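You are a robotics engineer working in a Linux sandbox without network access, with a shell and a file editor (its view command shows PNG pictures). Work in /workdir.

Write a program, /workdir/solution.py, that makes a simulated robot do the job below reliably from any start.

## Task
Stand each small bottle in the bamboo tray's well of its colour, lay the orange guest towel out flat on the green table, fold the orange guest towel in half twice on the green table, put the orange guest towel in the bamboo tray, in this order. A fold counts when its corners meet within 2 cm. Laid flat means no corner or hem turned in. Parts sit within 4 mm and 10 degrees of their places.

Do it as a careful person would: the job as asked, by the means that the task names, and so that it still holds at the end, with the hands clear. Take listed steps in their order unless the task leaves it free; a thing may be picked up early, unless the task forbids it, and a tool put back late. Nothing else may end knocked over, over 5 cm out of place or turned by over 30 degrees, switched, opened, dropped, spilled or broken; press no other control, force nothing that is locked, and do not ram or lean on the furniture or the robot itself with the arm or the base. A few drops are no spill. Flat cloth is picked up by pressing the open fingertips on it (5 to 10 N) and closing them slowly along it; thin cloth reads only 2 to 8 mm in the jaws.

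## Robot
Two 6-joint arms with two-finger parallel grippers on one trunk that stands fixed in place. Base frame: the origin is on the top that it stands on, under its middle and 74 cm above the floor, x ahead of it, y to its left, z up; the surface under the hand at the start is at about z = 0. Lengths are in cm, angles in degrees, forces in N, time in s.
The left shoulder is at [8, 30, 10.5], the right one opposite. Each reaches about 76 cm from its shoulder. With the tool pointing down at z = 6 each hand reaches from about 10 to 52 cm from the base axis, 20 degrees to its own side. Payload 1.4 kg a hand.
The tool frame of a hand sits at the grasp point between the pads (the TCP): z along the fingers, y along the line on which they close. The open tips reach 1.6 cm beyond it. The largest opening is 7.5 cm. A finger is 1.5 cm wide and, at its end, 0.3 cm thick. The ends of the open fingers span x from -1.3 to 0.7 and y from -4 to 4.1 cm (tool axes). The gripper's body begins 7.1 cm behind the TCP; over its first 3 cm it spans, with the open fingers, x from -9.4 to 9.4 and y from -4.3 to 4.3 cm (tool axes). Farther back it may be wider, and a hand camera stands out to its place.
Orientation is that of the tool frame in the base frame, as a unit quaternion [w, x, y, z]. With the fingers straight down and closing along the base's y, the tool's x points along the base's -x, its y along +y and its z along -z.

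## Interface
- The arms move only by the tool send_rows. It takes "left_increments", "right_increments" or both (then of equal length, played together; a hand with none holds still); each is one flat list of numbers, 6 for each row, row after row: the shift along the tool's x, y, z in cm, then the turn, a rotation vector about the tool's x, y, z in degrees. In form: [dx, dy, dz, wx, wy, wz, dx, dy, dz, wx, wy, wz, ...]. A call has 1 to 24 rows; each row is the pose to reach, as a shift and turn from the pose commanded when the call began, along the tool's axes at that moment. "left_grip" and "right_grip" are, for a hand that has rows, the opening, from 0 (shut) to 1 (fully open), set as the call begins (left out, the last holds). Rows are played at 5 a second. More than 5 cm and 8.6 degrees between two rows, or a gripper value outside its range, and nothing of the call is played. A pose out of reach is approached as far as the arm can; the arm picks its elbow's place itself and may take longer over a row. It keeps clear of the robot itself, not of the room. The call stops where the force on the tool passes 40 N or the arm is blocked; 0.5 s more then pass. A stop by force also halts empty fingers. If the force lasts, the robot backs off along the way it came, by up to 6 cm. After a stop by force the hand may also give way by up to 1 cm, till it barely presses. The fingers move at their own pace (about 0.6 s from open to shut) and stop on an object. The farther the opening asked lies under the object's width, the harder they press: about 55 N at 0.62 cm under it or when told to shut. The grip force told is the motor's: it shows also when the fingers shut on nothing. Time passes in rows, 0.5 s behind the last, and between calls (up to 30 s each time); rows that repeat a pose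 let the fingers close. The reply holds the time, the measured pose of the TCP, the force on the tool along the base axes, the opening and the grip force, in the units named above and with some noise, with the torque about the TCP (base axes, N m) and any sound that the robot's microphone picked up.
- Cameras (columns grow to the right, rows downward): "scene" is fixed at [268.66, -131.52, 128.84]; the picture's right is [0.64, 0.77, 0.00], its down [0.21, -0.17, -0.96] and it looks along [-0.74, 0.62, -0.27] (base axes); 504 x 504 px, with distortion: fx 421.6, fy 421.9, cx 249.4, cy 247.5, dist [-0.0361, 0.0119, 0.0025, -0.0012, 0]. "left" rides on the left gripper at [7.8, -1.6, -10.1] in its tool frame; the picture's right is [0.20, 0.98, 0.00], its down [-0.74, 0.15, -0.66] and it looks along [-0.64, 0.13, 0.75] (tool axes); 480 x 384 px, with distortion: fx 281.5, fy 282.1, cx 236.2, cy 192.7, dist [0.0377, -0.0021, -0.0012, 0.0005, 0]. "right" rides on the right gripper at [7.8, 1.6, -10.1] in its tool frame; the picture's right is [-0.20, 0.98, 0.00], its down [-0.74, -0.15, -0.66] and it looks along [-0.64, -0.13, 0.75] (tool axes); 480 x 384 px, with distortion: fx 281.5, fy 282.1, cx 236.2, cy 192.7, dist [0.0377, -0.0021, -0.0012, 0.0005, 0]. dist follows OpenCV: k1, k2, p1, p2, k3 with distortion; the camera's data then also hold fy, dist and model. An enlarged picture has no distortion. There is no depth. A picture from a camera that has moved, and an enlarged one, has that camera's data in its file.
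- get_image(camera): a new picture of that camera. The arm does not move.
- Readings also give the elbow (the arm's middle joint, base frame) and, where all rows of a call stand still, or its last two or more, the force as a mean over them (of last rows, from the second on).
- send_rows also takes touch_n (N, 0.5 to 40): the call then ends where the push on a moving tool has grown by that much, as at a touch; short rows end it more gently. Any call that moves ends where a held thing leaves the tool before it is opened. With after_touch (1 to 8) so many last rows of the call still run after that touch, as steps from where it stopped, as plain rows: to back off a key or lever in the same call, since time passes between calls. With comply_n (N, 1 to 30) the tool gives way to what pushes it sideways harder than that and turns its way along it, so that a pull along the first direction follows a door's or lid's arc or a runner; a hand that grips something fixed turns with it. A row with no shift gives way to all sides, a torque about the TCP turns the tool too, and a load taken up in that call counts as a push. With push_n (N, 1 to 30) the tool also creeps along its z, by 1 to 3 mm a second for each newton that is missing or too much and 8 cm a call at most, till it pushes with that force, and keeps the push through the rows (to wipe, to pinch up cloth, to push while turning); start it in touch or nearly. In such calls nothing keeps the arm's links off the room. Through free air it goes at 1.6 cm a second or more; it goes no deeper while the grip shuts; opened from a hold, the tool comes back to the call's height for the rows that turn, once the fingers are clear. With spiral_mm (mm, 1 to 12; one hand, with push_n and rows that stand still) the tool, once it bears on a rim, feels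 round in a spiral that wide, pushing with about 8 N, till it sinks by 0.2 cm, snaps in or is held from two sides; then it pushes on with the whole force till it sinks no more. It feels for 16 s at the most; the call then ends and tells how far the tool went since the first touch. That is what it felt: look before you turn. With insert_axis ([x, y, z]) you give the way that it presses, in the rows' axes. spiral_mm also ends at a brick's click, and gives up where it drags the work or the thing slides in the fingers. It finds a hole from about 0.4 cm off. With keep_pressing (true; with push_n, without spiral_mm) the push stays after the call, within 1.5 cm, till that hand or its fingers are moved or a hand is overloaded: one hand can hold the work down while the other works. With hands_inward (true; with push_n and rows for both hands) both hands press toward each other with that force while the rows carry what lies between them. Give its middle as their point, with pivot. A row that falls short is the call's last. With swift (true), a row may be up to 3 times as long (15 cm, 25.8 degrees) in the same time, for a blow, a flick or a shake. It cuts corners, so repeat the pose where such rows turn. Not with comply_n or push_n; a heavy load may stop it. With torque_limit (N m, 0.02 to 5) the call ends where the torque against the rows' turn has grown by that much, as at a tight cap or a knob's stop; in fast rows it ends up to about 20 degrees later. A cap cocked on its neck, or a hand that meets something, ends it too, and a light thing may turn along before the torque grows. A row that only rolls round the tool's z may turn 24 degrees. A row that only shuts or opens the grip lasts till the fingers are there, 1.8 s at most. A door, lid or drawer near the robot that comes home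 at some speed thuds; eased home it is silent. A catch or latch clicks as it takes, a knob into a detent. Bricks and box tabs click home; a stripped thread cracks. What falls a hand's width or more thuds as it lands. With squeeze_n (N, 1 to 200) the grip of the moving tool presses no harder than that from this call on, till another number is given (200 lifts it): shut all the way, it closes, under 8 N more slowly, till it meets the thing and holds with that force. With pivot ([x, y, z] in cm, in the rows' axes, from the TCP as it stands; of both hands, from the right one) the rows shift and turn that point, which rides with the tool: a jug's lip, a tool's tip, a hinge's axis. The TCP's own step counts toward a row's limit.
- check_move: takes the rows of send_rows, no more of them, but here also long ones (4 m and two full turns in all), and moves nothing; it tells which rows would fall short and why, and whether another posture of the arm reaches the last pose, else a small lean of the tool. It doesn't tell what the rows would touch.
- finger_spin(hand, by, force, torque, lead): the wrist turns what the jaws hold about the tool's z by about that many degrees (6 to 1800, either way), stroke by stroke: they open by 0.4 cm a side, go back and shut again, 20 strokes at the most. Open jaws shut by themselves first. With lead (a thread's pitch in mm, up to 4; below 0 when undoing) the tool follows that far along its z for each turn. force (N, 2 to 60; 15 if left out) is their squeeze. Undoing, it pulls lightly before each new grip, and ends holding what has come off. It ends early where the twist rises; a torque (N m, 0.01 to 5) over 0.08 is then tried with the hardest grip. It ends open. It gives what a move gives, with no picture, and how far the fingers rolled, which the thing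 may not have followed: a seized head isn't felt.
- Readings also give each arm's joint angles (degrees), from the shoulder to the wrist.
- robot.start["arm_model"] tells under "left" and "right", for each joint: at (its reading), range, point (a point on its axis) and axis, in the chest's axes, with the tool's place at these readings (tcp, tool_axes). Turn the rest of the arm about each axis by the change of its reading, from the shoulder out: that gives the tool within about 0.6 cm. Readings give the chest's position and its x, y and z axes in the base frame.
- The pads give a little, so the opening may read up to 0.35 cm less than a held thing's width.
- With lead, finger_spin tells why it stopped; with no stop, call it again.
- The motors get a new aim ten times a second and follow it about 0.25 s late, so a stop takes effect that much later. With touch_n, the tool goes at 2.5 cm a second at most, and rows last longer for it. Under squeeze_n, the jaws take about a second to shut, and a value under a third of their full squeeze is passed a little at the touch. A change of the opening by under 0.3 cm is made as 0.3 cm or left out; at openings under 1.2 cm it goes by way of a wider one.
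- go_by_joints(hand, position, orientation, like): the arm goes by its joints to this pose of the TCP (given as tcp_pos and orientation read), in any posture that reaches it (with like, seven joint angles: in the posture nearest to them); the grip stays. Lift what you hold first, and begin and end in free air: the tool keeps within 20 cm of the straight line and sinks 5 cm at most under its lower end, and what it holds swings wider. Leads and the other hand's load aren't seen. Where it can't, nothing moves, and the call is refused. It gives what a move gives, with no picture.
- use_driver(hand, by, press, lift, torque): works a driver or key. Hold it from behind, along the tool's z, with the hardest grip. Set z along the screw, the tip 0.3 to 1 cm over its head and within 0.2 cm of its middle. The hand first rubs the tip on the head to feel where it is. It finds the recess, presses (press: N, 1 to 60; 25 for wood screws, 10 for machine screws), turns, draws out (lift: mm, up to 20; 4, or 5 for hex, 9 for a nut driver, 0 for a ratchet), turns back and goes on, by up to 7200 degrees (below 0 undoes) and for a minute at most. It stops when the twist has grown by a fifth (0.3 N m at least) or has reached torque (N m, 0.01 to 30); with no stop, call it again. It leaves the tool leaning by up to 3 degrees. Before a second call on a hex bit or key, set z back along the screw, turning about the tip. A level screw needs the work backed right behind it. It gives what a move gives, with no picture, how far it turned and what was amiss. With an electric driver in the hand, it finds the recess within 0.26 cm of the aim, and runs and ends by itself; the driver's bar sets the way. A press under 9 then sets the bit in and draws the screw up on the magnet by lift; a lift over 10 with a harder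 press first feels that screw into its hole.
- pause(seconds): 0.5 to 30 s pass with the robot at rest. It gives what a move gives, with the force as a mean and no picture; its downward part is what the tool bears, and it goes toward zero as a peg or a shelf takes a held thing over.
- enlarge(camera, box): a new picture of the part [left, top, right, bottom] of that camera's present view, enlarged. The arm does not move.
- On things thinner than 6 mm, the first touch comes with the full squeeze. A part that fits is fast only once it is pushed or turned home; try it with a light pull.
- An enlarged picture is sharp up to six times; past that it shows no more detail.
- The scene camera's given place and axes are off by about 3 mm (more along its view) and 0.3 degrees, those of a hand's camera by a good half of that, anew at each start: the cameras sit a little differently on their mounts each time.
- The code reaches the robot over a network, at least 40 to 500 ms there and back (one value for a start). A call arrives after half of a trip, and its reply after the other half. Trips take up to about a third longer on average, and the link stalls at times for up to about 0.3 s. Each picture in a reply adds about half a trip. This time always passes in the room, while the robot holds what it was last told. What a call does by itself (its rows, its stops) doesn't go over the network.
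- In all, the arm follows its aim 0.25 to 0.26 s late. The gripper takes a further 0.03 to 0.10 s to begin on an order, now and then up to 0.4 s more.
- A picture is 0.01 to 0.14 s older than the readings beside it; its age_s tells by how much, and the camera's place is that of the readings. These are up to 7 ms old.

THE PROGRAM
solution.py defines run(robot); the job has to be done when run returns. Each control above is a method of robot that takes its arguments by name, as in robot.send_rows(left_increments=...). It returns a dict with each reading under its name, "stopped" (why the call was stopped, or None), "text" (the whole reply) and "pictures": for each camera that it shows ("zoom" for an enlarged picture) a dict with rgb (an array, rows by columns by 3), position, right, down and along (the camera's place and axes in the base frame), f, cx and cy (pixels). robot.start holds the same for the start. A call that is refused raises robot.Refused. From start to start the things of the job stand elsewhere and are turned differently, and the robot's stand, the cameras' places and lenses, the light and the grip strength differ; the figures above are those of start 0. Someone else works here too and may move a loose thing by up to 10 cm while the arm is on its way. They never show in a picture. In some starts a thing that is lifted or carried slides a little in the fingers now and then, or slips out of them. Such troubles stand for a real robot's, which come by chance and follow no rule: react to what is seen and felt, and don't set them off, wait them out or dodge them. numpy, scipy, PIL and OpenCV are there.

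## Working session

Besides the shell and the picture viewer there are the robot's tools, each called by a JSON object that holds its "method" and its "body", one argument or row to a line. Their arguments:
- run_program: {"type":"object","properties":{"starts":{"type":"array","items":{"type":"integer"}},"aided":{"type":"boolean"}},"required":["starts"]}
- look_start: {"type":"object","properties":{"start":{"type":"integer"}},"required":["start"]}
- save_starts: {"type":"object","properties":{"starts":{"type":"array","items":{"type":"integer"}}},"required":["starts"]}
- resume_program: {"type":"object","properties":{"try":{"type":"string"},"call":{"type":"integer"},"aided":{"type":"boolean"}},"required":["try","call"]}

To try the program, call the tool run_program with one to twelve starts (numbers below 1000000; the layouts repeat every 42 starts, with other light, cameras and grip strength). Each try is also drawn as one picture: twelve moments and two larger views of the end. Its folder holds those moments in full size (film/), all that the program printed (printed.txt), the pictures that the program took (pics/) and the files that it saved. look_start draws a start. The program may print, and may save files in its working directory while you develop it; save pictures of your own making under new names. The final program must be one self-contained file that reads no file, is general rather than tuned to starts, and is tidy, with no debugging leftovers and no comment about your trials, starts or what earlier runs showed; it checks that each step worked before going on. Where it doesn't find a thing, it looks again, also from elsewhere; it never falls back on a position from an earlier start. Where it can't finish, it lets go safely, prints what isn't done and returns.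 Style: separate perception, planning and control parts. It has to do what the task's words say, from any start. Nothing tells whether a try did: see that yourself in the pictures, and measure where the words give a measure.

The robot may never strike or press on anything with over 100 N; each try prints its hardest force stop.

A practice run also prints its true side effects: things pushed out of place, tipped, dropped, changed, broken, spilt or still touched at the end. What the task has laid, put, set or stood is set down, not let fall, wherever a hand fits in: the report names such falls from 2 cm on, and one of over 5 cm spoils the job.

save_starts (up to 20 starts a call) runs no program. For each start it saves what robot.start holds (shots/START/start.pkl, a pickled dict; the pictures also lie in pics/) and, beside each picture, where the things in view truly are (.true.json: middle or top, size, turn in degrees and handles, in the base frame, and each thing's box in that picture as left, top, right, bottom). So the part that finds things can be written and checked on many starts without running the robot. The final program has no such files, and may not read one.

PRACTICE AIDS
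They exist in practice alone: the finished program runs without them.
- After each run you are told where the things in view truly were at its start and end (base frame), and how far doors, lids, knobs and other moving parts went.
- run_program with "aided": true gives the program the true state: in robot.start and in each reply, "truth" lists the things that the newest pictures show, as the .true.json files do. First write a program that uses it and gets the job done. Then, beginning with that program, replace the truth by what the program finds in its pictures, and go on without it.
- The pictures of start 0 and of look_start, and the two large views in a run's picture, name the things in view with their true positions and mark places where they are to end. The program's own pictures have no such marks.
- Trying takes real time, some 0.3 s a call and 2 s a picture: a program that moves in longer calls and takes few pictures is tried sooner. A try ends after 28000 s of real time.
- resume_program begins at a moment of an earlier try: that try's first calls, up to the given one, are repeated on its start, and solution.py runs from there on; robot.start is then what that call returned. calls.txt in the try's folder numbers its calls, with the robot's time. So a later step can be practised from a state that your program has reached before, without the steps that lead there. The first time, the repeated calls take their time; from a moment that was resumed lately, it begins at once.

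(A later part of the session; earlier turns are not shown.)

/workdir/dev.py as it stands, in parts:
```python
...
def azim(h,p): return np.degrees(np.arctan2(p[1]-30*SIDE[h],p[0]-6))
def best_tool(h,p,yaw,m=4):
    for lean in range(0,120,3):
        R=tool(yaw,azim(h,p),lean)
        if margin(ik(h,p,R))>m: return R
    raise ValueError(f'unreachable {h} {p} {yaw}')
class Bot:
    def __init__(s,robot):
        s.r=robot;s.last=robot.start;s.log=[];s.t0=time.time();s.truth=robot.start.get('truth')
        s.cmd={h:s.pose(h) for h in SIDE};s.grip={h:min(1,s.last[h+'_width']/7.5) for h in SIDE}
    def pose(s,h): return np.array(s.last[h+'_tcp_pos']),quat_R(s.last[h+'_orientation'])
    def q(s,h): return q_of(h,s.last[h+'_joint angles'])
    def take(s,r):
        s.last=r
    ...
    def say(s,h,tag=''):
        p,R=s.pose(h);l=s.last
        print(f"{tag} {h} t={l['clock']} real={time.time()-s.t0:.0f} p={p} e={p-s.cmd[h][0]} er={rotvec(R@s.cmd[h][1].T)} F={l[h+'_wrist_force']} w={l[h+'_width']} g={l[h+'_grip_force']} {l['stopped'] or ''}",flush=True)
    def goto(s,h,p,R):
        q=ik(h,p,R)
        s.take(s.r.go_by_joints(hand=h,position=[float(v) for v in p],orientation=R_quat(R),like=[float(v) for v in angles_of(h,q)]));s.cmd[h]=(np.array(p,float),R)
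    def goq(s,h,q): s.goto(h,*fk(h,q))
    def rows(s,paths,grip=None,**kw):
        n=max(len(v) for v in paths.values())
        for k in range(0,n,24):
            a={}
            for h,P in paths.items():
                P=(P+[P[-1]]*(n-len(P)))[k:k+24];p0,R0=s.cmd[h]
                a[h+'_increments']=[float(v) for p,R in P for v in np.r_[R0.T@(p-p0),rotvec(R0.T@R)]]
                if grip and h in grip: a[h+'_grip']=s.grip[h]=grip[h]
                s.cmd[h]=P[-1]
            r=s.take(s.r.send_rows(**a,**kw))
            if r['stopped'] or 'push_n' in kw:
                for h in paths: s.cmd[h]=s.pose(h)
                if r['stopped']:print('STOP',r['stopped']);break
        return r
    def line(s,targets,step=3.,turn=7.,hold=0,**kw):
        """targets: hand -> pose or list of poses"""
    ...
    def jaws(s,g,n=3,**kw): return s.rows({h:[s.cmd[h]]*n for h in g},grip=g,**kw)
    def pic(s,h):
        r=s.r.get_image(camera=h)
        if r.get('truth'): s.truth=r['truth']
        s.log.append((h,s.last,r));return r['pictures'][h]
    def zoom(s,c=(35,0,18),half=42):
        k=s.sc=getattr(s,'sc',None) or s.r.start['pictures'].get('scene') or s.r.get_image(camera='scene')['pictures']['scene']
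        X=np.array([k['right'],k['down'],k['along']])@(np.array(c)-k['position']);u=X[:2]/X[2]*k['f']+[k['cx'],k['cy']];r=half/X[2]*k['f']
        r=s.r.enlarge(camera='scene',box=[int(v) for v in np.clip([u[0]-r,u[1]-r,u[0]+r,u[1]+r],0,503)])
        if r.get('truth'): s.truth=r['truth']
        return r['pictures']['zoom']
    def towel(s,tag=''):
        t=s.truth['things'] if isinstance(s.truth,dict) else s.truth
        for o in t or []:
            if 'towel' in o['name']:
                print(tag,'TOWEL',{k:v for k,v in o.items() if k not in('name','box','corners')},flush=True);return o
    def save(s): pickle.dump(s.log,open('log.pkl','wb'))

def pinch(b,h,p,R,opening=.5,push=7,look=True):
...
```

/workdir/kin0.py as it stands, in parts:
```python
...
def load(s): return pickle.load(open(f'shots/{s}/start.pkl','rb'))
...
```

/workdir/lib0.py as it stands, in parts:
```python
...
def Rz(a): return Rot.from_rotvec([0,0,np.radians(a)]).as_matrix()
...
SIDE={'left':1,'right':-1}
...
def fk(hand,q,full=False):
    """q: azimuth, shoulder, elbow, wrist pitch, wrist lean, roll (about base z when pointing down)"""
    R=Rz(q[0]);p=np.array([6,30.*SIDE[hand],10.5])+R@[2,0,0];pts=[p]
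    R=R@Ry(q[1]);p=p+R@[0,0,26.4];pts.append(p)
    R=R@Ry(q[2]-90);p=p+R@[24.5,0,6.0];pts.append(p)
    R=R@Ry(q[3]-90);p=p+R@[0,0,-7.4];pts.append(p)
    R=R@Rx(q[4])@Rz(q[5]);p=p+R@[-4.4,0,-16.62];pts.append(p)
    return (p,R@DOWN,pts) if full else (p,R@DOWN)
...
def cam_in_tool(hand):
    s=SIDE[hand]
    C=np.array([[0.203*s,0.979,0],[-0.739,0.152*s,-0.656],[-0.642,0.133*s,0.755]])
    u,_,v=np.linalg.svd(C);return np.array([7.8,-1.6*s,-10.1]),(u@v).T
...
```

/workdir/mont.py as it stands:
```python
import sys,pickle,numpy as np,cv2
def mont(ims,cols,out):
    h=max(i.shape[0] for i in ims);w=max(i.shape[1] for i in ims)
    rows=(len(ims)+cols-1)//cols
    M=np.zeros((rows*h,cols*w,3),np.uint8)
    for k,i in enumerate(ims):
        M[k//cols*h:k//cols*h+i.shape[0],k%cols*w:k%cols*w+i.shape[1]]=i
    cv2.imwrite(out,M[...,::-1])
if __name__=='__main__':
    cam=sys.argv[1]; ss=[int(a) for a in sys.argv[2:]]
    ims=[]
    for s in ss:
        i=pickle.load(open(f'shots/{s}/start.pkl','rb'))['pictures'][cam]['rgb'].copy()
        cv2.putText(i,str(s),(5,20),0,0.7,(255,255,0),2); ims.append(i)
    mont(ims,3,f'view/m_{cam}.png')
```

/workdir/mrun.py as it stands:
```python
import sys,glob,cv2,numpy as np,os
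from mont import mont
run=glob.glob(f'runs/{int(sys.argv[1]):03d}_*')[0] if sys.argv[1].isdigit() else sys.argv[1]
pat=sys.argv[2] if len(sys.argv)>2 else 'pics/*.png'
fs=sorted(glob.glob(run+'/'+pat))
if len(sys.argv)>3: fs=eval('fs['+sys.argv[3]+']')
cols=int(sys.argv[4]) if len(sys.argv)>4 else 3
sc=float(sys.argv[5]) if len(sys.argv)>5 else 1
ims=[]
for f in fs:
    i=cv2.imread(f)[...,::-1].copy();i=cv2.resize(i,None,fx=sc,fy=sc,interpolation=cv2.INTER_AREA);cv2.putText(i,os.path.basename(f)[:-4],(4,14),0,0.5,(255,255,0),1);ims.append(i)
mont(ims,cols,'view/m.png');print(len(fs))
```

View /workdir/view/m.png

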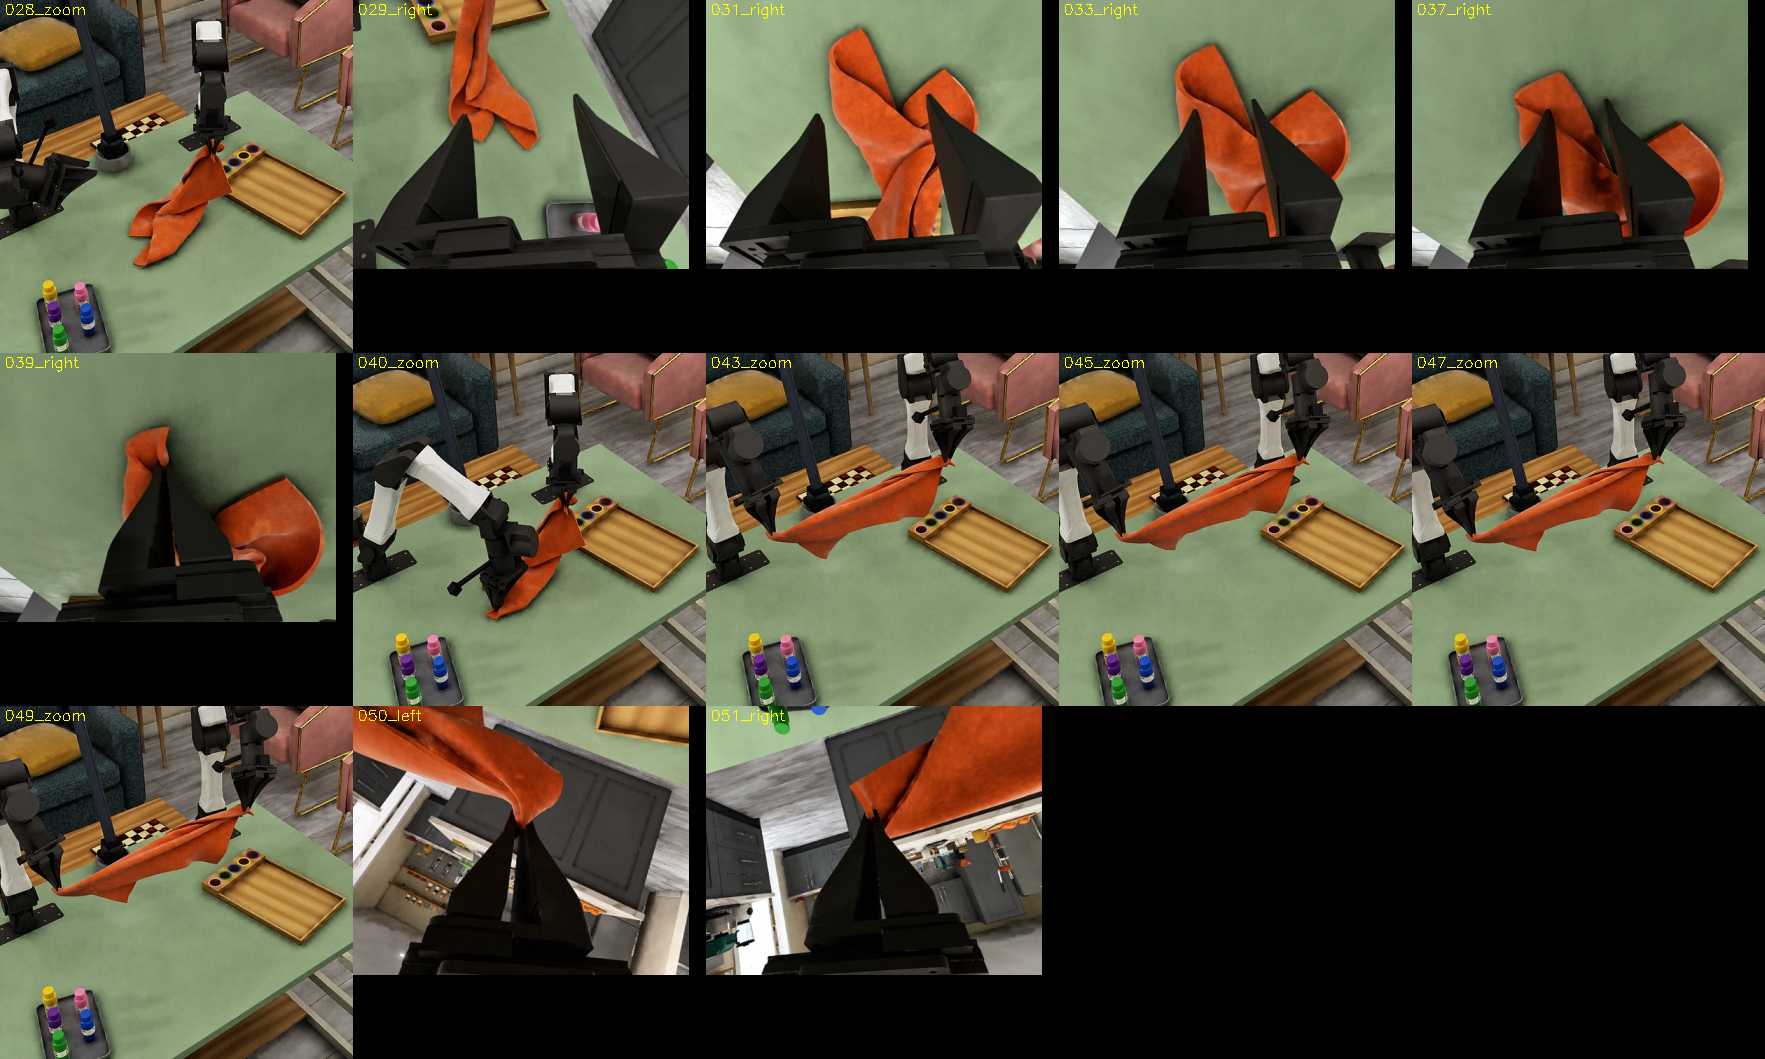

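```bash
cd /workdir; tail -14 runs/009_start1/calls.txt | tr '\n' ';'
cat > solution.py <<'E'
import sys
sys.path.insert(0,'/workdir')
from dev import *
def run(robot):
    b=Bot(robot);H=('left','right')
    def go2(*Ps,**kw):
        b.line({h:[((x,yc+SIDE[h]*w/2,z),best_tool(h,np.array([x,yc+SIDE[h]*w/2,z+3]),0)) for x,yc,w,z in Ps] for h in H},**kw);b.say('left');b.say('right')
    go2((36,-5,38,32),hold=4);b.zoom();b.towel()
    for k in range(2):
        b.line({h:[(b.cmd[h][0]+[0,0,7],None),(b.cmd[h][0]+[0,0,-3],None),(b.cmd[h][0],None)] for h in H},step=12,swift=True)
    b.zoom();b.towel()
    go2((48,-5,41,28),(48,-5,42,16),(38,-5,44,8),(24,-5,45,4));b.zoom();b.towel()
    b.jaws({'left':.6,'right':.6});b.line({h:(b.cmd[h][0]+[0,0,10],None) for h in H},grip={'left':1,'right':1})
    b.goq('left',[0,-5,95,85,0,0]);b.goq('right',[80,-22,85,85,-42,113]);b.pic('right');b.zoom();b.towel()
    b.save()
E
```

```text
31 30.5 s get_image;32 32.7 s send_rows;33 32.8 s get_image;34 32.9 s enlarge;35 36.7 s send_rows;36 36.8 s enlarge;37 38.2 s send_rows;38 38.3 s enlarge;39 39.7 s send_rows;40 39.8 s enlarge;41 41.2 s send_rows;42 41.2 s enlarge;43 41.4 s get_image;44 41.5 s get_image;
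```

{"method": "resume_program", "body": {
  "try": "runs/009_start1",
  "call": 36,
  "aided": true
}}

```text
start 1: the program ran to its end; ended at 48 s after 14 calls; force stops 0; side effects: none; picture: runs/010_start1/film.png
truly, at the start (base frame, cm): bamboo tray middle [37.5, 28.3, 1.3], turned 102.0 degrees; small hand cream bottle middle [42.3, -31.2, 4.3], turned 75.0 degrees; small bath foam bottle middle [49.6, -39.6, 4.3], turned 75.0 degrees; small shower gel bottle middle [48.3, -32.8, 4.3], turned 75.0 degrees; small sun lotion bottle middle [37.7, -36.3, 4.3], turned 75.0 degrees; small pillow mist bottle middle [43.7, -38.0, 4.3], turned 75.0 degrees; orange guest towel middle [40.5, -7.4, 2.0], its own corners [[37.7, -16.3, 0.3], [45.3, -4.3, 0.3], [49.2, 0.9, 2.8], [32.4, -15.0, 0.3]], 27% lying open; green table top [28.0, -5.0, 0.0], turned 90.0 degrees; bamboo tray top [40.2, 28.8, 0.6], turned 102.0 degrees; small grey tray middle [44.5, -35.0, 0.7], turned 75.0 degrees
truly, at the end (base frame, cm): bamboo tray middle [37.5, 28.3, 1.3], turned 102.0 degrees; small hand cream bottle middle [42.3, -31.2, 4.3], turned 75.0 degrees; small bath foam bottle middle [49.6, -39.6, 4.3], turned 75.0 degrees; small shower gel bottle middle [48.3, -32.8, 4.3], turned 75.0 degrees; small sun lotion bottle middle [37.7, -36.3, 4.3], turned 75.0 degrees; small pillow mist bottle middle [43.7, -38.0, 4.3], turned 75.0 degrees; orange guest towel middle [46.7, -4.3, 1.0], its own corners [[47.2, -28.2, 0.3], [48.4, 11.1, 0.3], [40.1, 19.0, 3.0], [38.4, -20.0, 0.3]], 49% lying open; green table top [28.0, -5.0, 0.0], turned 90.0 degrees; bamboo tray top [40.2, 28.8, 0.6], turned 102.0 degrees
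 left t=38.6 real=4 p=[35.87 14.46 31.85] e=[-0.13  0.46 -0.15] er=[1.63 0.52 0.09] F=[0.4, -1.3, 1.4] w=0.48 g=52.0 
 right t=38.6 real=4 p=[ 36.36 -24.74  31.79] e=[ 0.36 -0.74 -0.21] er=[-1.75  0.32 -0.64] F=[0.5, -0.8, 1.7] w=0.24 g=52.1 
 TOWEL {'centre': [36.4, -4.2, 23.9], 'top_z': 33.2, 'own_corners': [[34.2, -25.4, 30.9], [38.3, 11.8, 15.4], [39.3, 14.2, 30.7], [35.3, -19.2, 12.3]], 'lies_open': 0.23}
 TOWEL {'centre': [36.5, -4.2, 28.6], 'top_z': 38.0, 'own_corners': [[34.2, -25.4, 35.6], [38.7, 11.6, 20.1], [39.4, 14.3, 35.3], [35.1, -19.4, 17.1]], 'lies_open': 0.24}
 left t=42.2 real=14 p=[47.88 15.89 32.56] e=[23.88 -1.61 28.56] er=[-13.49 -40.23  -0.23] F=[-0.6, -0.6, -1.2] w=0.48 g=51.4 
 right t=42.2 real=14 p=[ 45.61 -26.13  33.56] e=[21.61  1.37 29.56] er=[  3.51 -40.01  -0.47] F=[-0.4, 0.2, -1.2] w=0.24 g=52.2 
 TOWEL {'centre': [46.9, -4.2, 26.5], 'top_z': 35.1, 'own_corners': [[43.3, -26.7, 32.6], [49.5, 11.2, 16.4], [51.3, 15.7, 31.6], [43.3, -19.0, 15.0]], 'lies_open': 0.24}
 TOWEL {'centre': [46.7, -4.3, 1.0], 'top_z': 3.2, 'own_corners': [[47.2, -28.2, 0.3], [48.4, 11.1, 0.3], [40.1, 19.0, 3.0], [38.4, -20.0, 0.3]], 'lies_open': 0.49}
```

```bash
cd /workdir; tail -15 runs/010_start1/calls.txt | tr '\n' ';'; python3 - <<'E'
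import pickle
L=pickle.load(open('runs/010_start1/log.pkl','rb'));print(L[0][1]['text'][:300])
E
python3 mrun.py 10 'pics/*.png' '-5:' 5 0.7
```

```text
36 36.8 s enlarge;37 38.6 s send_rows;38 38.7 s get_image;39 38.9 s enlarge;40 39.7 s send_rows;41 40.5 s send_rows;42 40.5 s enlarge;43 42.2 s send_rows;44 42.2 s enlarge;45 43.7 s send_rows;46 45.0 s send_rows;47 46.6 s go_by_joints;48 48.2 s go_by_joints;49 48.3 s get_image;50 48.4 s enlarge;clock: 48.2
left_tcp_pos: [27.92, 30.0, 18.5]
left_orientation: [0.044, 0.001, 0.999, 0.0]
left_wrist_force: [1.7, 0.2, -0.3]
left_ft_torque: [-0.01, 0.04, 0.0]
left_width: 7.48
left_grip_force: 0.1
left_joint angles: [0.0, -4.9, 0.0, 94.9, 85.1, 90.0, -0.1]
left_elbow: [5.7, 30.01, 36.8]
right_tcp_
5
```

View /workdir/view/m.png

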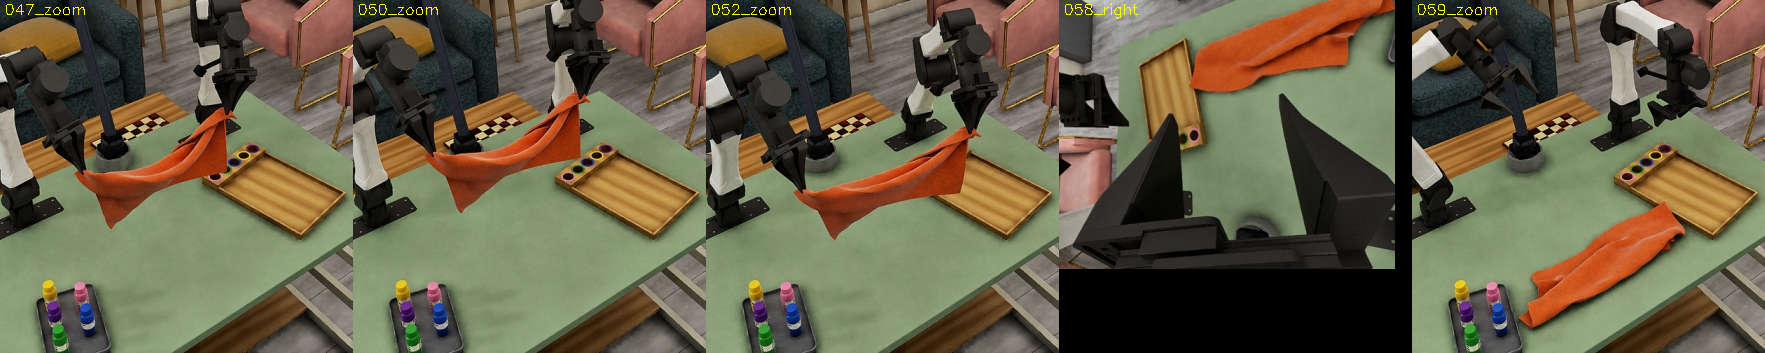

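```bash
cd /workdir; python3 - <<'E'
s=open('dev.py').read()
s=s.replace("""        s.last=r
""","""        s.last=r
        x=[l for l in r['text'].split('\\n') if not l.startswith(('left_','right_','chest','clock')) and 'joints allow' not in l]
        if x: print('TEXT',x)
""").replace("if r['stopped']:print('STOP',r['stopped']);break","if r['stopped']:break").replace("{l['stopped'] or ''}","{'STOP' if l['stopped'] else ''}")
open('dev.py','w').write(s)
E
cat > solution.py <<'E'
import sys
sys.path.insert(0,'/workdir')
from dev import *
def run(robot):
    b=Bot(robot);H=('left','right')
    def go2(*Ps,**kw):
        b.line({h:[((x,yc+SIDE[h]*w/2,z),best_tool(h,np.array([x,yc+SIDE[h]*w/2,z+3]),0)) for x,yc,w,z in Ps] for h in H},**kw);b.say('left');b.say('right')
    go2((48,-5,38,28),(48,-5,38,18),(38,-5,40,10),(24,-5,42,4));b.zoom();b.towel()
    b.jaws({'left':.6,'right':.6});b.line({h:(b.cmd[h][0]+[0,0,10],None) for h in H},grip={'left':1,'right':1})
    b.goq('left',[0,-5,95,85,0,0]);b.goq('right',[80,-22,85,85,-42,113]);b.pic('right');b.zoom();t=b.towel()
    C=np.array(t['own_corners']);cen=np.array(t['centre'])
    for h,i in (('left',1),('right',0)):
        c=C[i];d=cen-c;d[2]=0;d/=np.linalg.norm(d)
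        yaw=np.degrees(np.arctan2(d[1],d[0]));a=azim(h,c)
        if abs((yaw-a+180)%360-180)>100: yaw+=180
        p=c+2*d;R=best_tool(h,p+[0,0,10],yaw)
        b.goto(h,p+[0,0,10],R);b.pic(h)
        pinch(b,h,p,R,look=False);b.pic(h)
    b.zoom()
    b.save()
E
```

```text
(no output)
```

{"method": "resume_program", "body": {
  "try": "runs/010_start1",
  "call": 37,
  "aided": true
}}

```text
start 1: the program ran to its end; ended at 66 s after 24 calls; force stops 0; side effects: guest towel is still touched; picture: runs/011_start1/film.png
truly, at the start (base frame, cm): bamboo tray middle [37.5, 28.3, 1.3], turned 102.0 degrees; small hand cream bottle middle [42.3, -31.2, 4.3], turned 75.0 degrees; small bath foam bottle middle [49.6, -39.6, 4.3], turned 75.0 degrees; small shower gel bottle middle [48.3, -32.8, 4.3], turned 75.0 degrees; small sun lotion bottle middle [37.7, -36.3, 4.3], turned 75.0 degrees; small pillow mist bottle middle [43.7, -38.0, 4.3], turned 75.0 degrees; orange guest towel middle [40.5, -7.4, 2.0], its own corners [[37.7, -16.3, 0.3], [45.3, -4.3, 0.3], [49.2, 0.9, 2.8], [32.4, -15.0, 0.3]], 27% lying open; green table top [28.0, -5.0, 0.0], turned 90.0 degrees; bamboo tray top [40.2, 28.8, 0.6], turned 102.0 degrees; small grey tray middle [44.5, -35.0, 0.7], turned 75.0 degrees
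truly, at the end (base frame, cm): bamboo tray middle [37.5, 28.4, 1.3], turned 101.0 degrees; small hand cream bottle middle [42.3, -31.2, 4.3], turned 75.0 degrees; small bath foam bottle middle [49.6, -39.6, 4.3], turned 75.0 degrees; small shower gel bottle middle [48.3, -32.8, 4.3], turned 75.0 degrees; small sun lotion bottle middle [37.7, -36.3, 4.3], turned 75.0 degrees; small pillow mist bottle middle [43.7, -38.0, 4.3], turned 75.0 degrees; orange guest towel middle [27.4, -2.8, 1.3], its own corners [[23.5, -25.1, 0.3], [34.8, 14.2, 1.7], [24.6, 16.6, 4.3], [34.1, -19.0, 0.3]], 38% lying open; green table top [28.0, -5.0, 0.0], turned 90.0 degrees; bamboo tray top [40.1, 28.9, 0.6], turned 101.0 degrees; small grey tray middle [44.5, -35.0, 0.7], turned 75.0 degrees
 left t=43.2 real=12 p=[25.21 14.66  4.22] e=[ 1.21 -1.34  0.22] er=[-2.98 -2.18  0.57] F=[5.4, -1.1, 11.4] w=0.48 g=52.4 
 right t=43.2 real=12 p=[ 24.51 -25.59   4.07] e=[0.51 0.41 0.07] er=[ 0.57 -0.8  -0.57] F=[1.8, -0.2, -0.2] w=0.24 g=52.1 
 TOWEL {'centre': [28.0, -3.1, 1.6], 'top_z': 4.7, 'own_corners': [[22.1, -24.2, 2.6], [35.5, 14.1, 0.3], [27.8, 15.1, 1.5], [34.3, -19.0, 0.3]], 'lies_open': 0.35}
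 TOWEL {'centre': [27.5, -3.2, 1.4], 'top_z': 4.6, 'own_corners': [[23.0, -25.8, 0.3], [35.4, 14.1, 0.3], [24.7, 16.6, 4.2], [34.4, -19.0, 0.3]], 'lies_open': 0.39}
above left t=51.5 real=25 p=[34.55 12.25  6.12] e=[-0.02 -0.03  0.22] er=[0.1  0.06 0.05] F=[1.8, -1.1, 1.8] w=3.81 g=0.0 
TEXT ["stopped in row 10 (left hand): the force on the tool changed by as much as was asked; the commanded pose now lies on the row's line, as far along as the tool got"]
touch left t=54.1 real=28 p=[34.51 12.23  2.16] e=[0. 0. 0.] er=[0. 0. 0.] F=[0.1, 0.0, 2.2] w=3.81 g=0.1 STOP
push left t=55.3 real=30 p=[34.51 12.23  1.96] e=[0. 0. 0.] er=[0. 0. 0.] F=[0.9, -1.2, 10.5] w=3.81 g=0.1 
shut left t=57.5 real=34 p=[34.15 12.68  2.04] e=[0. 0. 0.] er=[0. 0. 0.] F=[-0.9, -0.6, 8.1] w=0.26 g=52.4 
above right t=60.1 real=40 p=[ 23.39 -23.88   5.91] e=[-0.   -0.04  0.01] er=[-0.15  0.18 -0.18] F=[0.1, -0.2, 1.0] w=3.76 g=0.1 
TEXT ["stopped in row 10 (right hand): the force on the tool changed by as much as was asked; the commanded pose now lies on the row's line, as far along as the tool got"]
touch right t=62.8 real=45 p=[ 23.41 -23.92   2.22] e=[0. 0. 0.] er=[0. 0. 0.] F=[-0.8, 0.3, 2.9] w=3.76 g=0.1 STOP
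push right t=64.0 real=48 p=[ 23.39 -23.86   2.06] e=[0. 0. 0.] er=[0. 0. 0.] F=[-1.3, -0.3, 7.9] w=3.74 g=0.0 
shut right t=66.0 real=52 p=[ 23.9  -23.87   1.89] e=[0. 0. 0.] er=[0. 0. 0.] F=[0.7, 0.1, 7.9] w=0.0 g=40.3
```

```bash
cd /workdir; python3 mrun.py 11 'pics/*.png' '-8:' 4 0.8
```

```text
8
```

View /workdir/view/m.png

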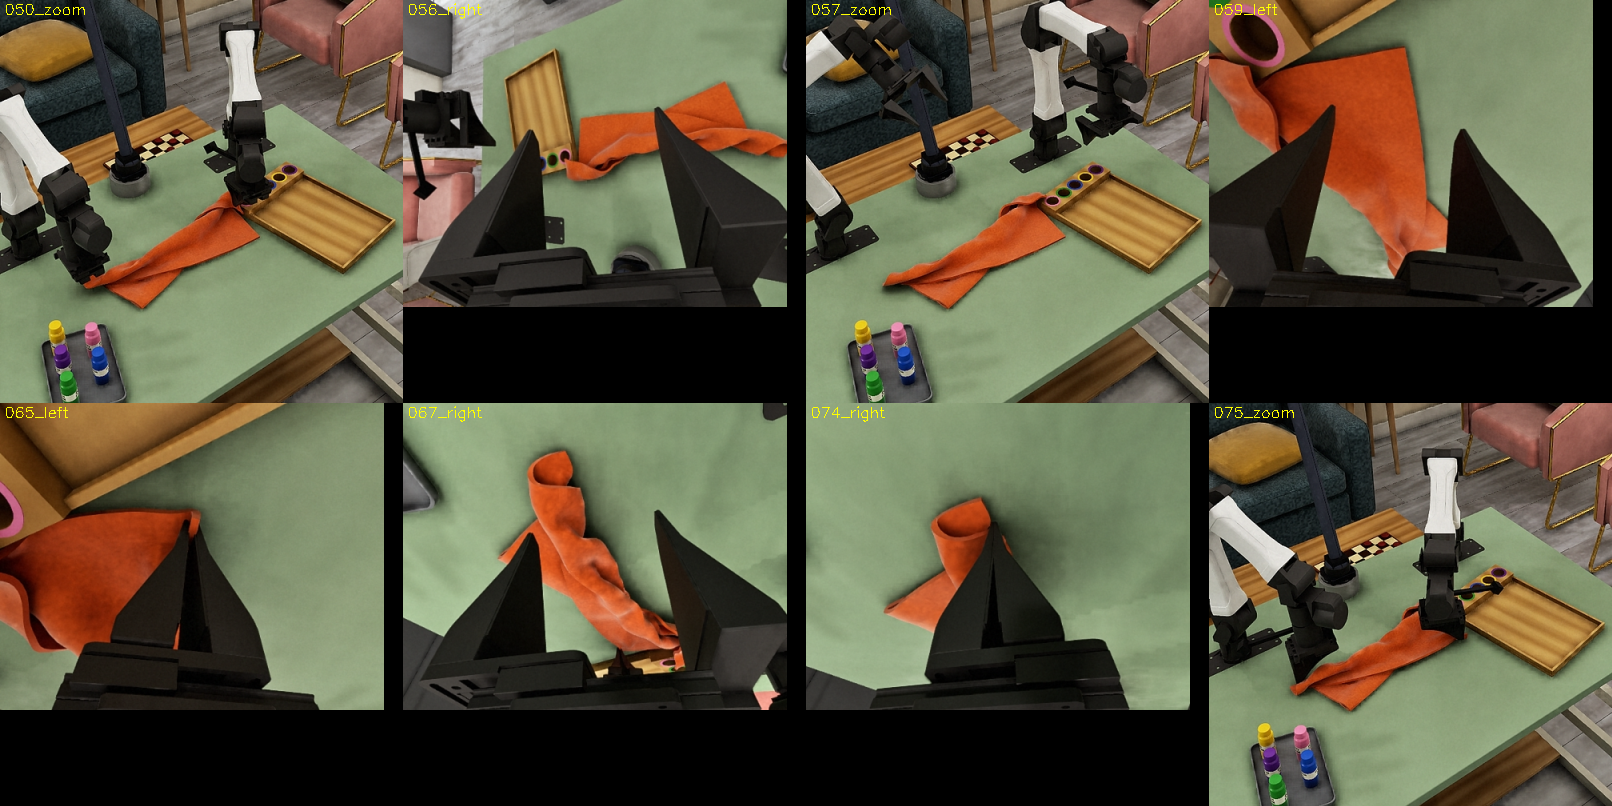

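```bash
cd /workdir; tail -3 runs/011_start1/calls.txt | tr '\n' ';'
cat > solution.py <<'E'
import sys
sys.path.insert(0,'/workdir')
from dev import *
def run(robot):
    b=Bot(robot);H=('left','right')
    def go2(*Ps,**kw):
        b.line({h:[((x,yc+SIDE[h]*w/2,z),best_tool(h,np.array([x,yc+SIDE[h]*w/2,z+3]),-SIDE[h]*yaw)) for x,yc,w,z,yaw in Ps] for h in H},**kw);b.say('left');b.say('right')
    h='right';p,R=b.cmd[h];b.line({h:(p+[0,0,4],R)},grip={h:.6})
    pinch(b,h,p+[-1.4,0.1,0],R,opening=.6)
    go2((30,-5,34,20,45),(30,-5,38,36,30),hold=3);b.zoom();b.towel()
    for w in (40,42,44,46):
        go2((30,-5,w,36,30),hold=3);b.towel();b.zoom();b.towel()
    go2((30,-5,42,36,30),(50,-5,42,36,30),(50,-5,42,28,30),(36,-5,42,14,30),(20,-5,42,7,30));b.zoom();b.towel()
    b.jaws({'left':.6,'right':.6});b.line({h:(b.cmd[h][0]+[0,0,8],None) for h in H},grip={'left':1,'right':1})
    b.goq('left',[0,-5,95,85,0,0]);b.goq('right',[80,-22,85,85,-42,113]);b.pic('right');b.zoom();t=b.towel()
    b.save()
E
```

```text
59 66.0 s send_rows;60 66.0 s get_image;61 66.3 s enlarge;
```

{"method": "resume_program", "body": {
  "try": "runs/011_start1",
  "call": 61,
  "aided": true
}}

```text
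start 1: the program ran to its end; ended at 97 s after 27 calls; force stops 1, the hardest at 43 N; side effects: none; picture: runs/012_start1/film.png
truly, at the start (base frame, cm): bamboo tray middle [37.5, 28.3, 1.3], turned 102.0 degrees; small hand cream bottle middle [42.3, -31.2, 4.3], turned 75.0 degrees; small bath foam bottle middle [49.6, -39.6, 4.3], turned 75.0 degrees; small shower gel bottle middle [48.3, -32.8, 4.3], turned 75.0 degrees; small sun lotion bottle middle [37.7, -36.3, 4.3], turned 75.0 degrees; small pillow mist bottle middle [43.7, -38.0, 4.3], turned 75.0 degrees; orange guest towel middle [40.5, -7.4, 2.0], its own corners [[37.7, -16.3, 0.3], [45.3, -4.3, 0.3], [49.2, 0.9, 2.8], [32.4, -15.0, 0.3]], 27% lying open; green table top [28.0, -5.0, 0.0], turned 90.0 degrees; bamboo tray top [40.2, 28.8, 0.6], turned 102.0 degrees; small grey tray middle [44.5, -35.0, 0.7], turned 75.0 degrees
truly, at the end (base frame, cm): bamboo tray middle [37.5, 28.4, 1.3], turned 101.0 degrees; small hand cream bottle middle [42.3, -31.2, 4.3], turned 75.0 degrees; small bath foam bottle middle [49.6, -39.6, 4.3], turned 75.0 degrees; small shower gel bottle middle [48.3, -32.8, 4.3], turned 75.0 degrees; small sun lotion bottle middle [37.7, -36.3, 4.3], turned 75.0 degrees; small pillow mist bottle middle [43.7, -38.0, 4.3], turned 75.0 degrees; orange guest towel middle [38.6, 12.7, 1.9], its own corners [[35.7, 8.0, 0.9], [18.4, 15.9, 2.3], [43.9, 21.7, 0.9], [34.8, 5.2, 0.3]], 32% lying open; green table top [28.0, -5.0, 0.0], turned 90.0 degrees; bamboo tray top [40.1, 28.9, 0.6], turned 101.0 degrees
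=[ 0.49 -0.29 -0.5 ] er=[ 1.28  1.94 -0.05] F=[0.9, 0.3, 0.3] w=0.0 g=39.8 
 TOWEL {'centre': [31.2, 9.2, 11.9], 'top_z': 35.4, 'own_corners': [[28.2, -2.3, 0.9], [29.0, 16.2, 34.2], [27.6, 12.3, 9.2], [29.2, -5.2, 0.3]], 'lies_open': 0.27}
 TOWEL {'centre': [31.2, 9.2, 11.9], 'top_z': 35.4, 'own_corners': [[28.2, -2.3, 0.9], [29.0, 16.2, 34.2], [27.9, 12.3, 9.1], [29.2, -5.2, 0.3]], 'lies_open': 0.27}
 left t=83.7 real=52 p=[29.91 16.9  35.76] e=[-0.09 -0.1  -0.24] er=[-0.13  0.45 -0.57] F=[0.5, 0.2, -0.2] w=0.24 g=52.3 
 right t=83.7 real=52 p=[ 30.42 -27.35  35.39] e=[ 0.42 -0.35 -0.61] er=[ 0.94  1.83 -0.25] F=[0.0, 0.1, 1.6] w=0.0 g=40.0 
 TOWEL {'centre': [31.4, 10.3, 11.9], 'top_z': 35.4, 'own_corners': [[28.3, -1.2, 0.9], [29.1, 17.2, 34.1], [28.7, 13.0, 9.1], [29.3, -4.1, 0.3]], 'lies_open': 0.27}
 TOWEL {'centre': [31.4, 10.3, 11.9], 'top_z': 35.4, 'own_corners': [[28.3, -1.2, 0.9], [29.1, 17.2, 34.1], [28.8, 12.9, 9.0], [29.3, -4.1, 0.3]], 'lies_open': 0.27}
 left t=85.2 real=56 p=[29.93 17.89 35.88] e=[-0.07 -0.11 -0.12] er=[-0.09  0.5  -0.52] F=[-0.4, -0.4, -0.3] w=0.24 g=52.0 
 right t=85.2 real=56 p=[ 30.43 -28.32  35.4 ] e=[ 0.43 -0.32 -0.6 ] er=[ 1.18  1.82 -0.32] F=[-0.3, -0.3, 1.2] w=0.0 g=40.0 
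 TOWEL {'centre': [31.5, 11.5, 12.0], 'top_z': 35.5, 'own_corners': [[28.4, 0.1, 0.9], [29.2, 18.2, 34.3], [28.7, 14.1, 9.2], [29.4, -2.8, 0.3]], 'lies_open': 0.27}
 TOWEL {'centre': [31.5, 11.5, 12.0], 'top_z': 35.5, 'own_corners': [[28.4, 0.1, 0.9], [29.2, 18.2, 34.3], [29.0, 14.2, 9.2], [29.4, -2.8, 0.3]], 'lies_open': 0.27}
TEXT ['stops so far: 1, the hardest at 43 N', 'stopped in row 24 (right hand): the force on the tool passed its limit at 43 N (the readings are from after the stop); the commanded pose is now the measured one']
 left t=91.0 real=72 p=[20.47 16.03  7.24] e=[0. 0. 0.] er=[0. 0. 0.] F=[-1.0, 0.4, -0.6] w=0.24 g=51.6 STOP
 right t=91.0 real=72 p=[ 20.18 -25.81   7.29] e=[0. 0. 0.] er=[0. 0. 0.] F=[2.5, 1.4, 4.0] w=0.0 g=40.1 STOP
 TOWEL {'centre': [38.6, 12.8, 2.0], 'top_z': 6.8, 'own_corners': [[35.7, 8.0, 1.0], [19.2, 17.0, 6.8], [43.9, 21.7, 0.9], [34.8, 5.2, 0.3]], 'lies_open': 0.31}
TEXT ['stops so far: 1, the hardest at 43 N']
TEXT ['stops so far: 1, the hardest at 43 N']
TEXT ['stops so far: 1, the hardest at 43 N']
TEXT ['stops so far: 1, the hardest at 43 N']
 TOWEL {'centre': [38.6, 12.7, 1.9], 'top_z': 5.2, 'own_corners': [[35.7, 8.0, 0.9], [18.4, 15.9, 2.3], [43.9, 21.7, 0.9], [34.8, 5.2, 0.3]], 'lies_open': 0.32}
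```

```bash
cd /workdir; head -8 runs/012_start1/printed.txt | cut -c1-200; python3 mrun.py 12 'pics/*.png' '-11:-7' 4 0.8; cp view/m.png view/a.png;  python3 mrun.py 12 'pics/*.png' '-3:' 4 0.8; python3 -c "
import cv2;from mont import *
mont([cv2.imread('view/a.png')[...,::-1],cv2.imread('view/m.png')[...,::-1]],1,'view/m.png')"
```

```text
above right t=68.1 real=5 p=[ 22.25 -23.84   5.79] e=[-0.24 -0.07 -0.11] er=[ 0.21  1.36 -0.  ] F=[1.0, -0.3, 0.8] w=4.55 g=0.1 
TEXT ["stopped in row 10 (right hand): the force on the tool changed by as much as was asked; the commanded pose now lies on the row's line, as far along as the tool got"]
touch right t=70.8 real=13 p=[ 22.09 -23.89   2.09] e=[0. 0. 0.] er=[0. 0. 0.] F=[-0.9, -0.1, 3.1] w=4.55 g=0.2 STOP
push right t=72.0 real=17 p=[ 22.1  -23.89   1.98] e=[0. 0. 0.] er=[0. 0. 0.] F=[0.1, 0.8, 6.4] w=4.53 g=0.1 
shut right t=74.3 real=25 p=[ 22.68 -23.94   2.05] e=[0. 0. 0.] er=[0. 0. 0.] F=[-0.4, 0.8, 7.7] w=0.0 g=40.0 
 left t=79.0 real=38 p=[29.83 13.93 35.92] e=[-0.17 -0.07 -0.08] er=[ 0.35  0.3  -0.6 ] F=[0.1, 1.0, -1.1] w=0.24 g=51.9 
 right t=79.0 real=38 p=[ 30.45 -24.25  35.43] e=[ 0.45 -0.25 -0.57] er=[1.   2.02 0.14] F=[0.0, -0.2, -1.4] w=0.0 g=39.8 
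 TOWEL {'centre': [31.3, 8.0, 11.9], 'top_z': 35.5, 'own_corners': [[28.2, -3.0, 0.9], [29.0, 14.3, 34.3], [29.5, 10.1, 9.0], [29.2, -5.8, 0.3]], 'lies_open': 0.26}
4
3
```

View /workdir/view/m.png

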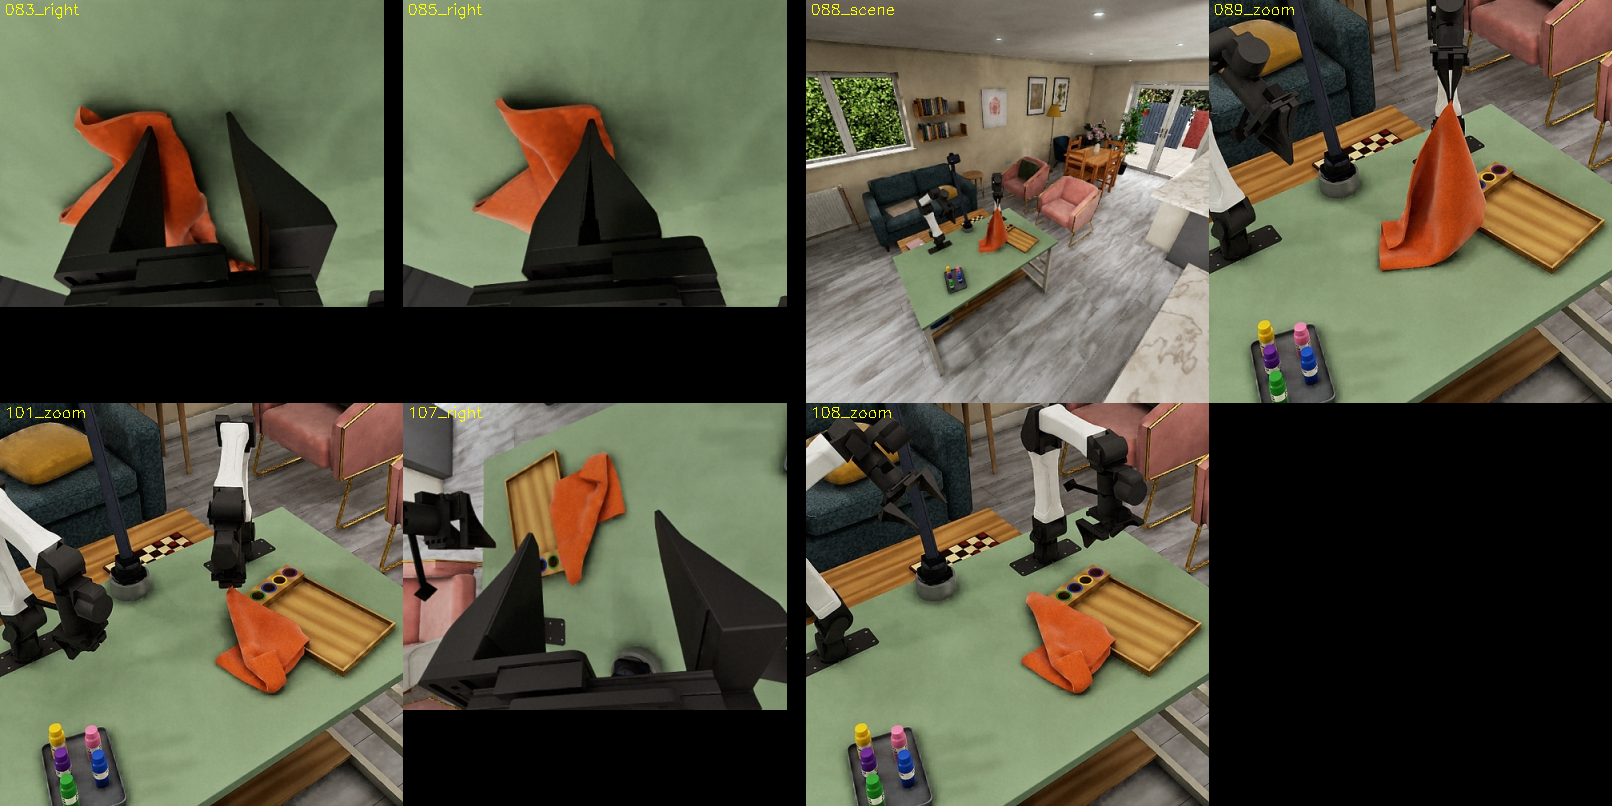

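```bash
cd /workdir
cat > solution.py <<'E'
import sys
sys.path.insert(0,'/workdir')
from dev import *
def views(h,T,n,rng):
    out=[];c0,C0=cam_in_tool(h)
    while len(out)<n:
        q=rng.uniform([-80,-45,30,-20,-50,-115],[80,50,150,86,50,115]);p,R,pts=fk(h,q,True);c=p+R@c0;C=R@C0
        X=(T-c)@C;u=X[:,:2]/X[:,2:]*282+[236,192];base=np.array([6,30*SIDE[h],0])
        if X[:,2].min()<5 or p[2]<15 or c[2]<17 or pts[3][2]<22 or np.linalg.norm(X.mean(0))>42 or X.mean(0)@C[2]>-0.55*np.linalg.norm(X.mean(0)): continue
        if min(np.linalg.norm((x-base)[:2]) for x in (p,c))<13 or min(p[1]*SIDE[h],c[1]*SIDE[h])<8 or min(p[0],c[0])<10: continue
        ok=(u[:,0]>25)&(u[:,0]<455)&(u[:,1]>20)&((u[:,1]<125)|((u[:,0]>190)&(u[:,0]<290)&(u[:,1]<280)))
        if ok.mean()>.79: out.append(q)
    return out
def run(robot):
    b=Bot(robot);rng=np.random.default_rng(1)
    T=b.truth['things'] if isinstance(b.truth,dict) else b.truth
    B=np.array([o['centre'] for o in T if 'bottle' in o['name']])+[0,0,3.9]
    tr=[o for o in T if o['name']=='bamboo tray' and 'centre' in o][0]
    W=np.array([[k*4,14,1.3] for k in range(-2,3)])@Rz(tr['yaw']).T+tr['centre']
    b.goq('right',[0,-5,95,85,0,0]);b.goq('left',[0,-5,95,85,0,0])
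    b.zoom((18,-30,22),22);b.zoom((18,30,22),22)
    for h,P in (('right',B),('left',W)):
        for i,q in enumerate(views(h,P,16,rng)):
            try:b.goq(h,q)
            except robot.Refused as e: print('refused',q,e);continue
            k=b.pic(h)
            if b.last['stopped']:print(q)
            if i<2:
                X=np.array([k['right'],k['down'],k['along']])@(P.mean(0)-k['position']);u=X[:2]/X[2]*k['f']+[k['cx'],k['cy']]
                robot.enlarge(camera=h,box=[int(v) for v in np.clip([u[0]-100,u[1]-80,u[0]+100,u[1]+80],0,[479,383]*2)])
        b.goq(h,[0,-5,95,85,0,0])
    b.save()
E
```

```text
(no output)
```

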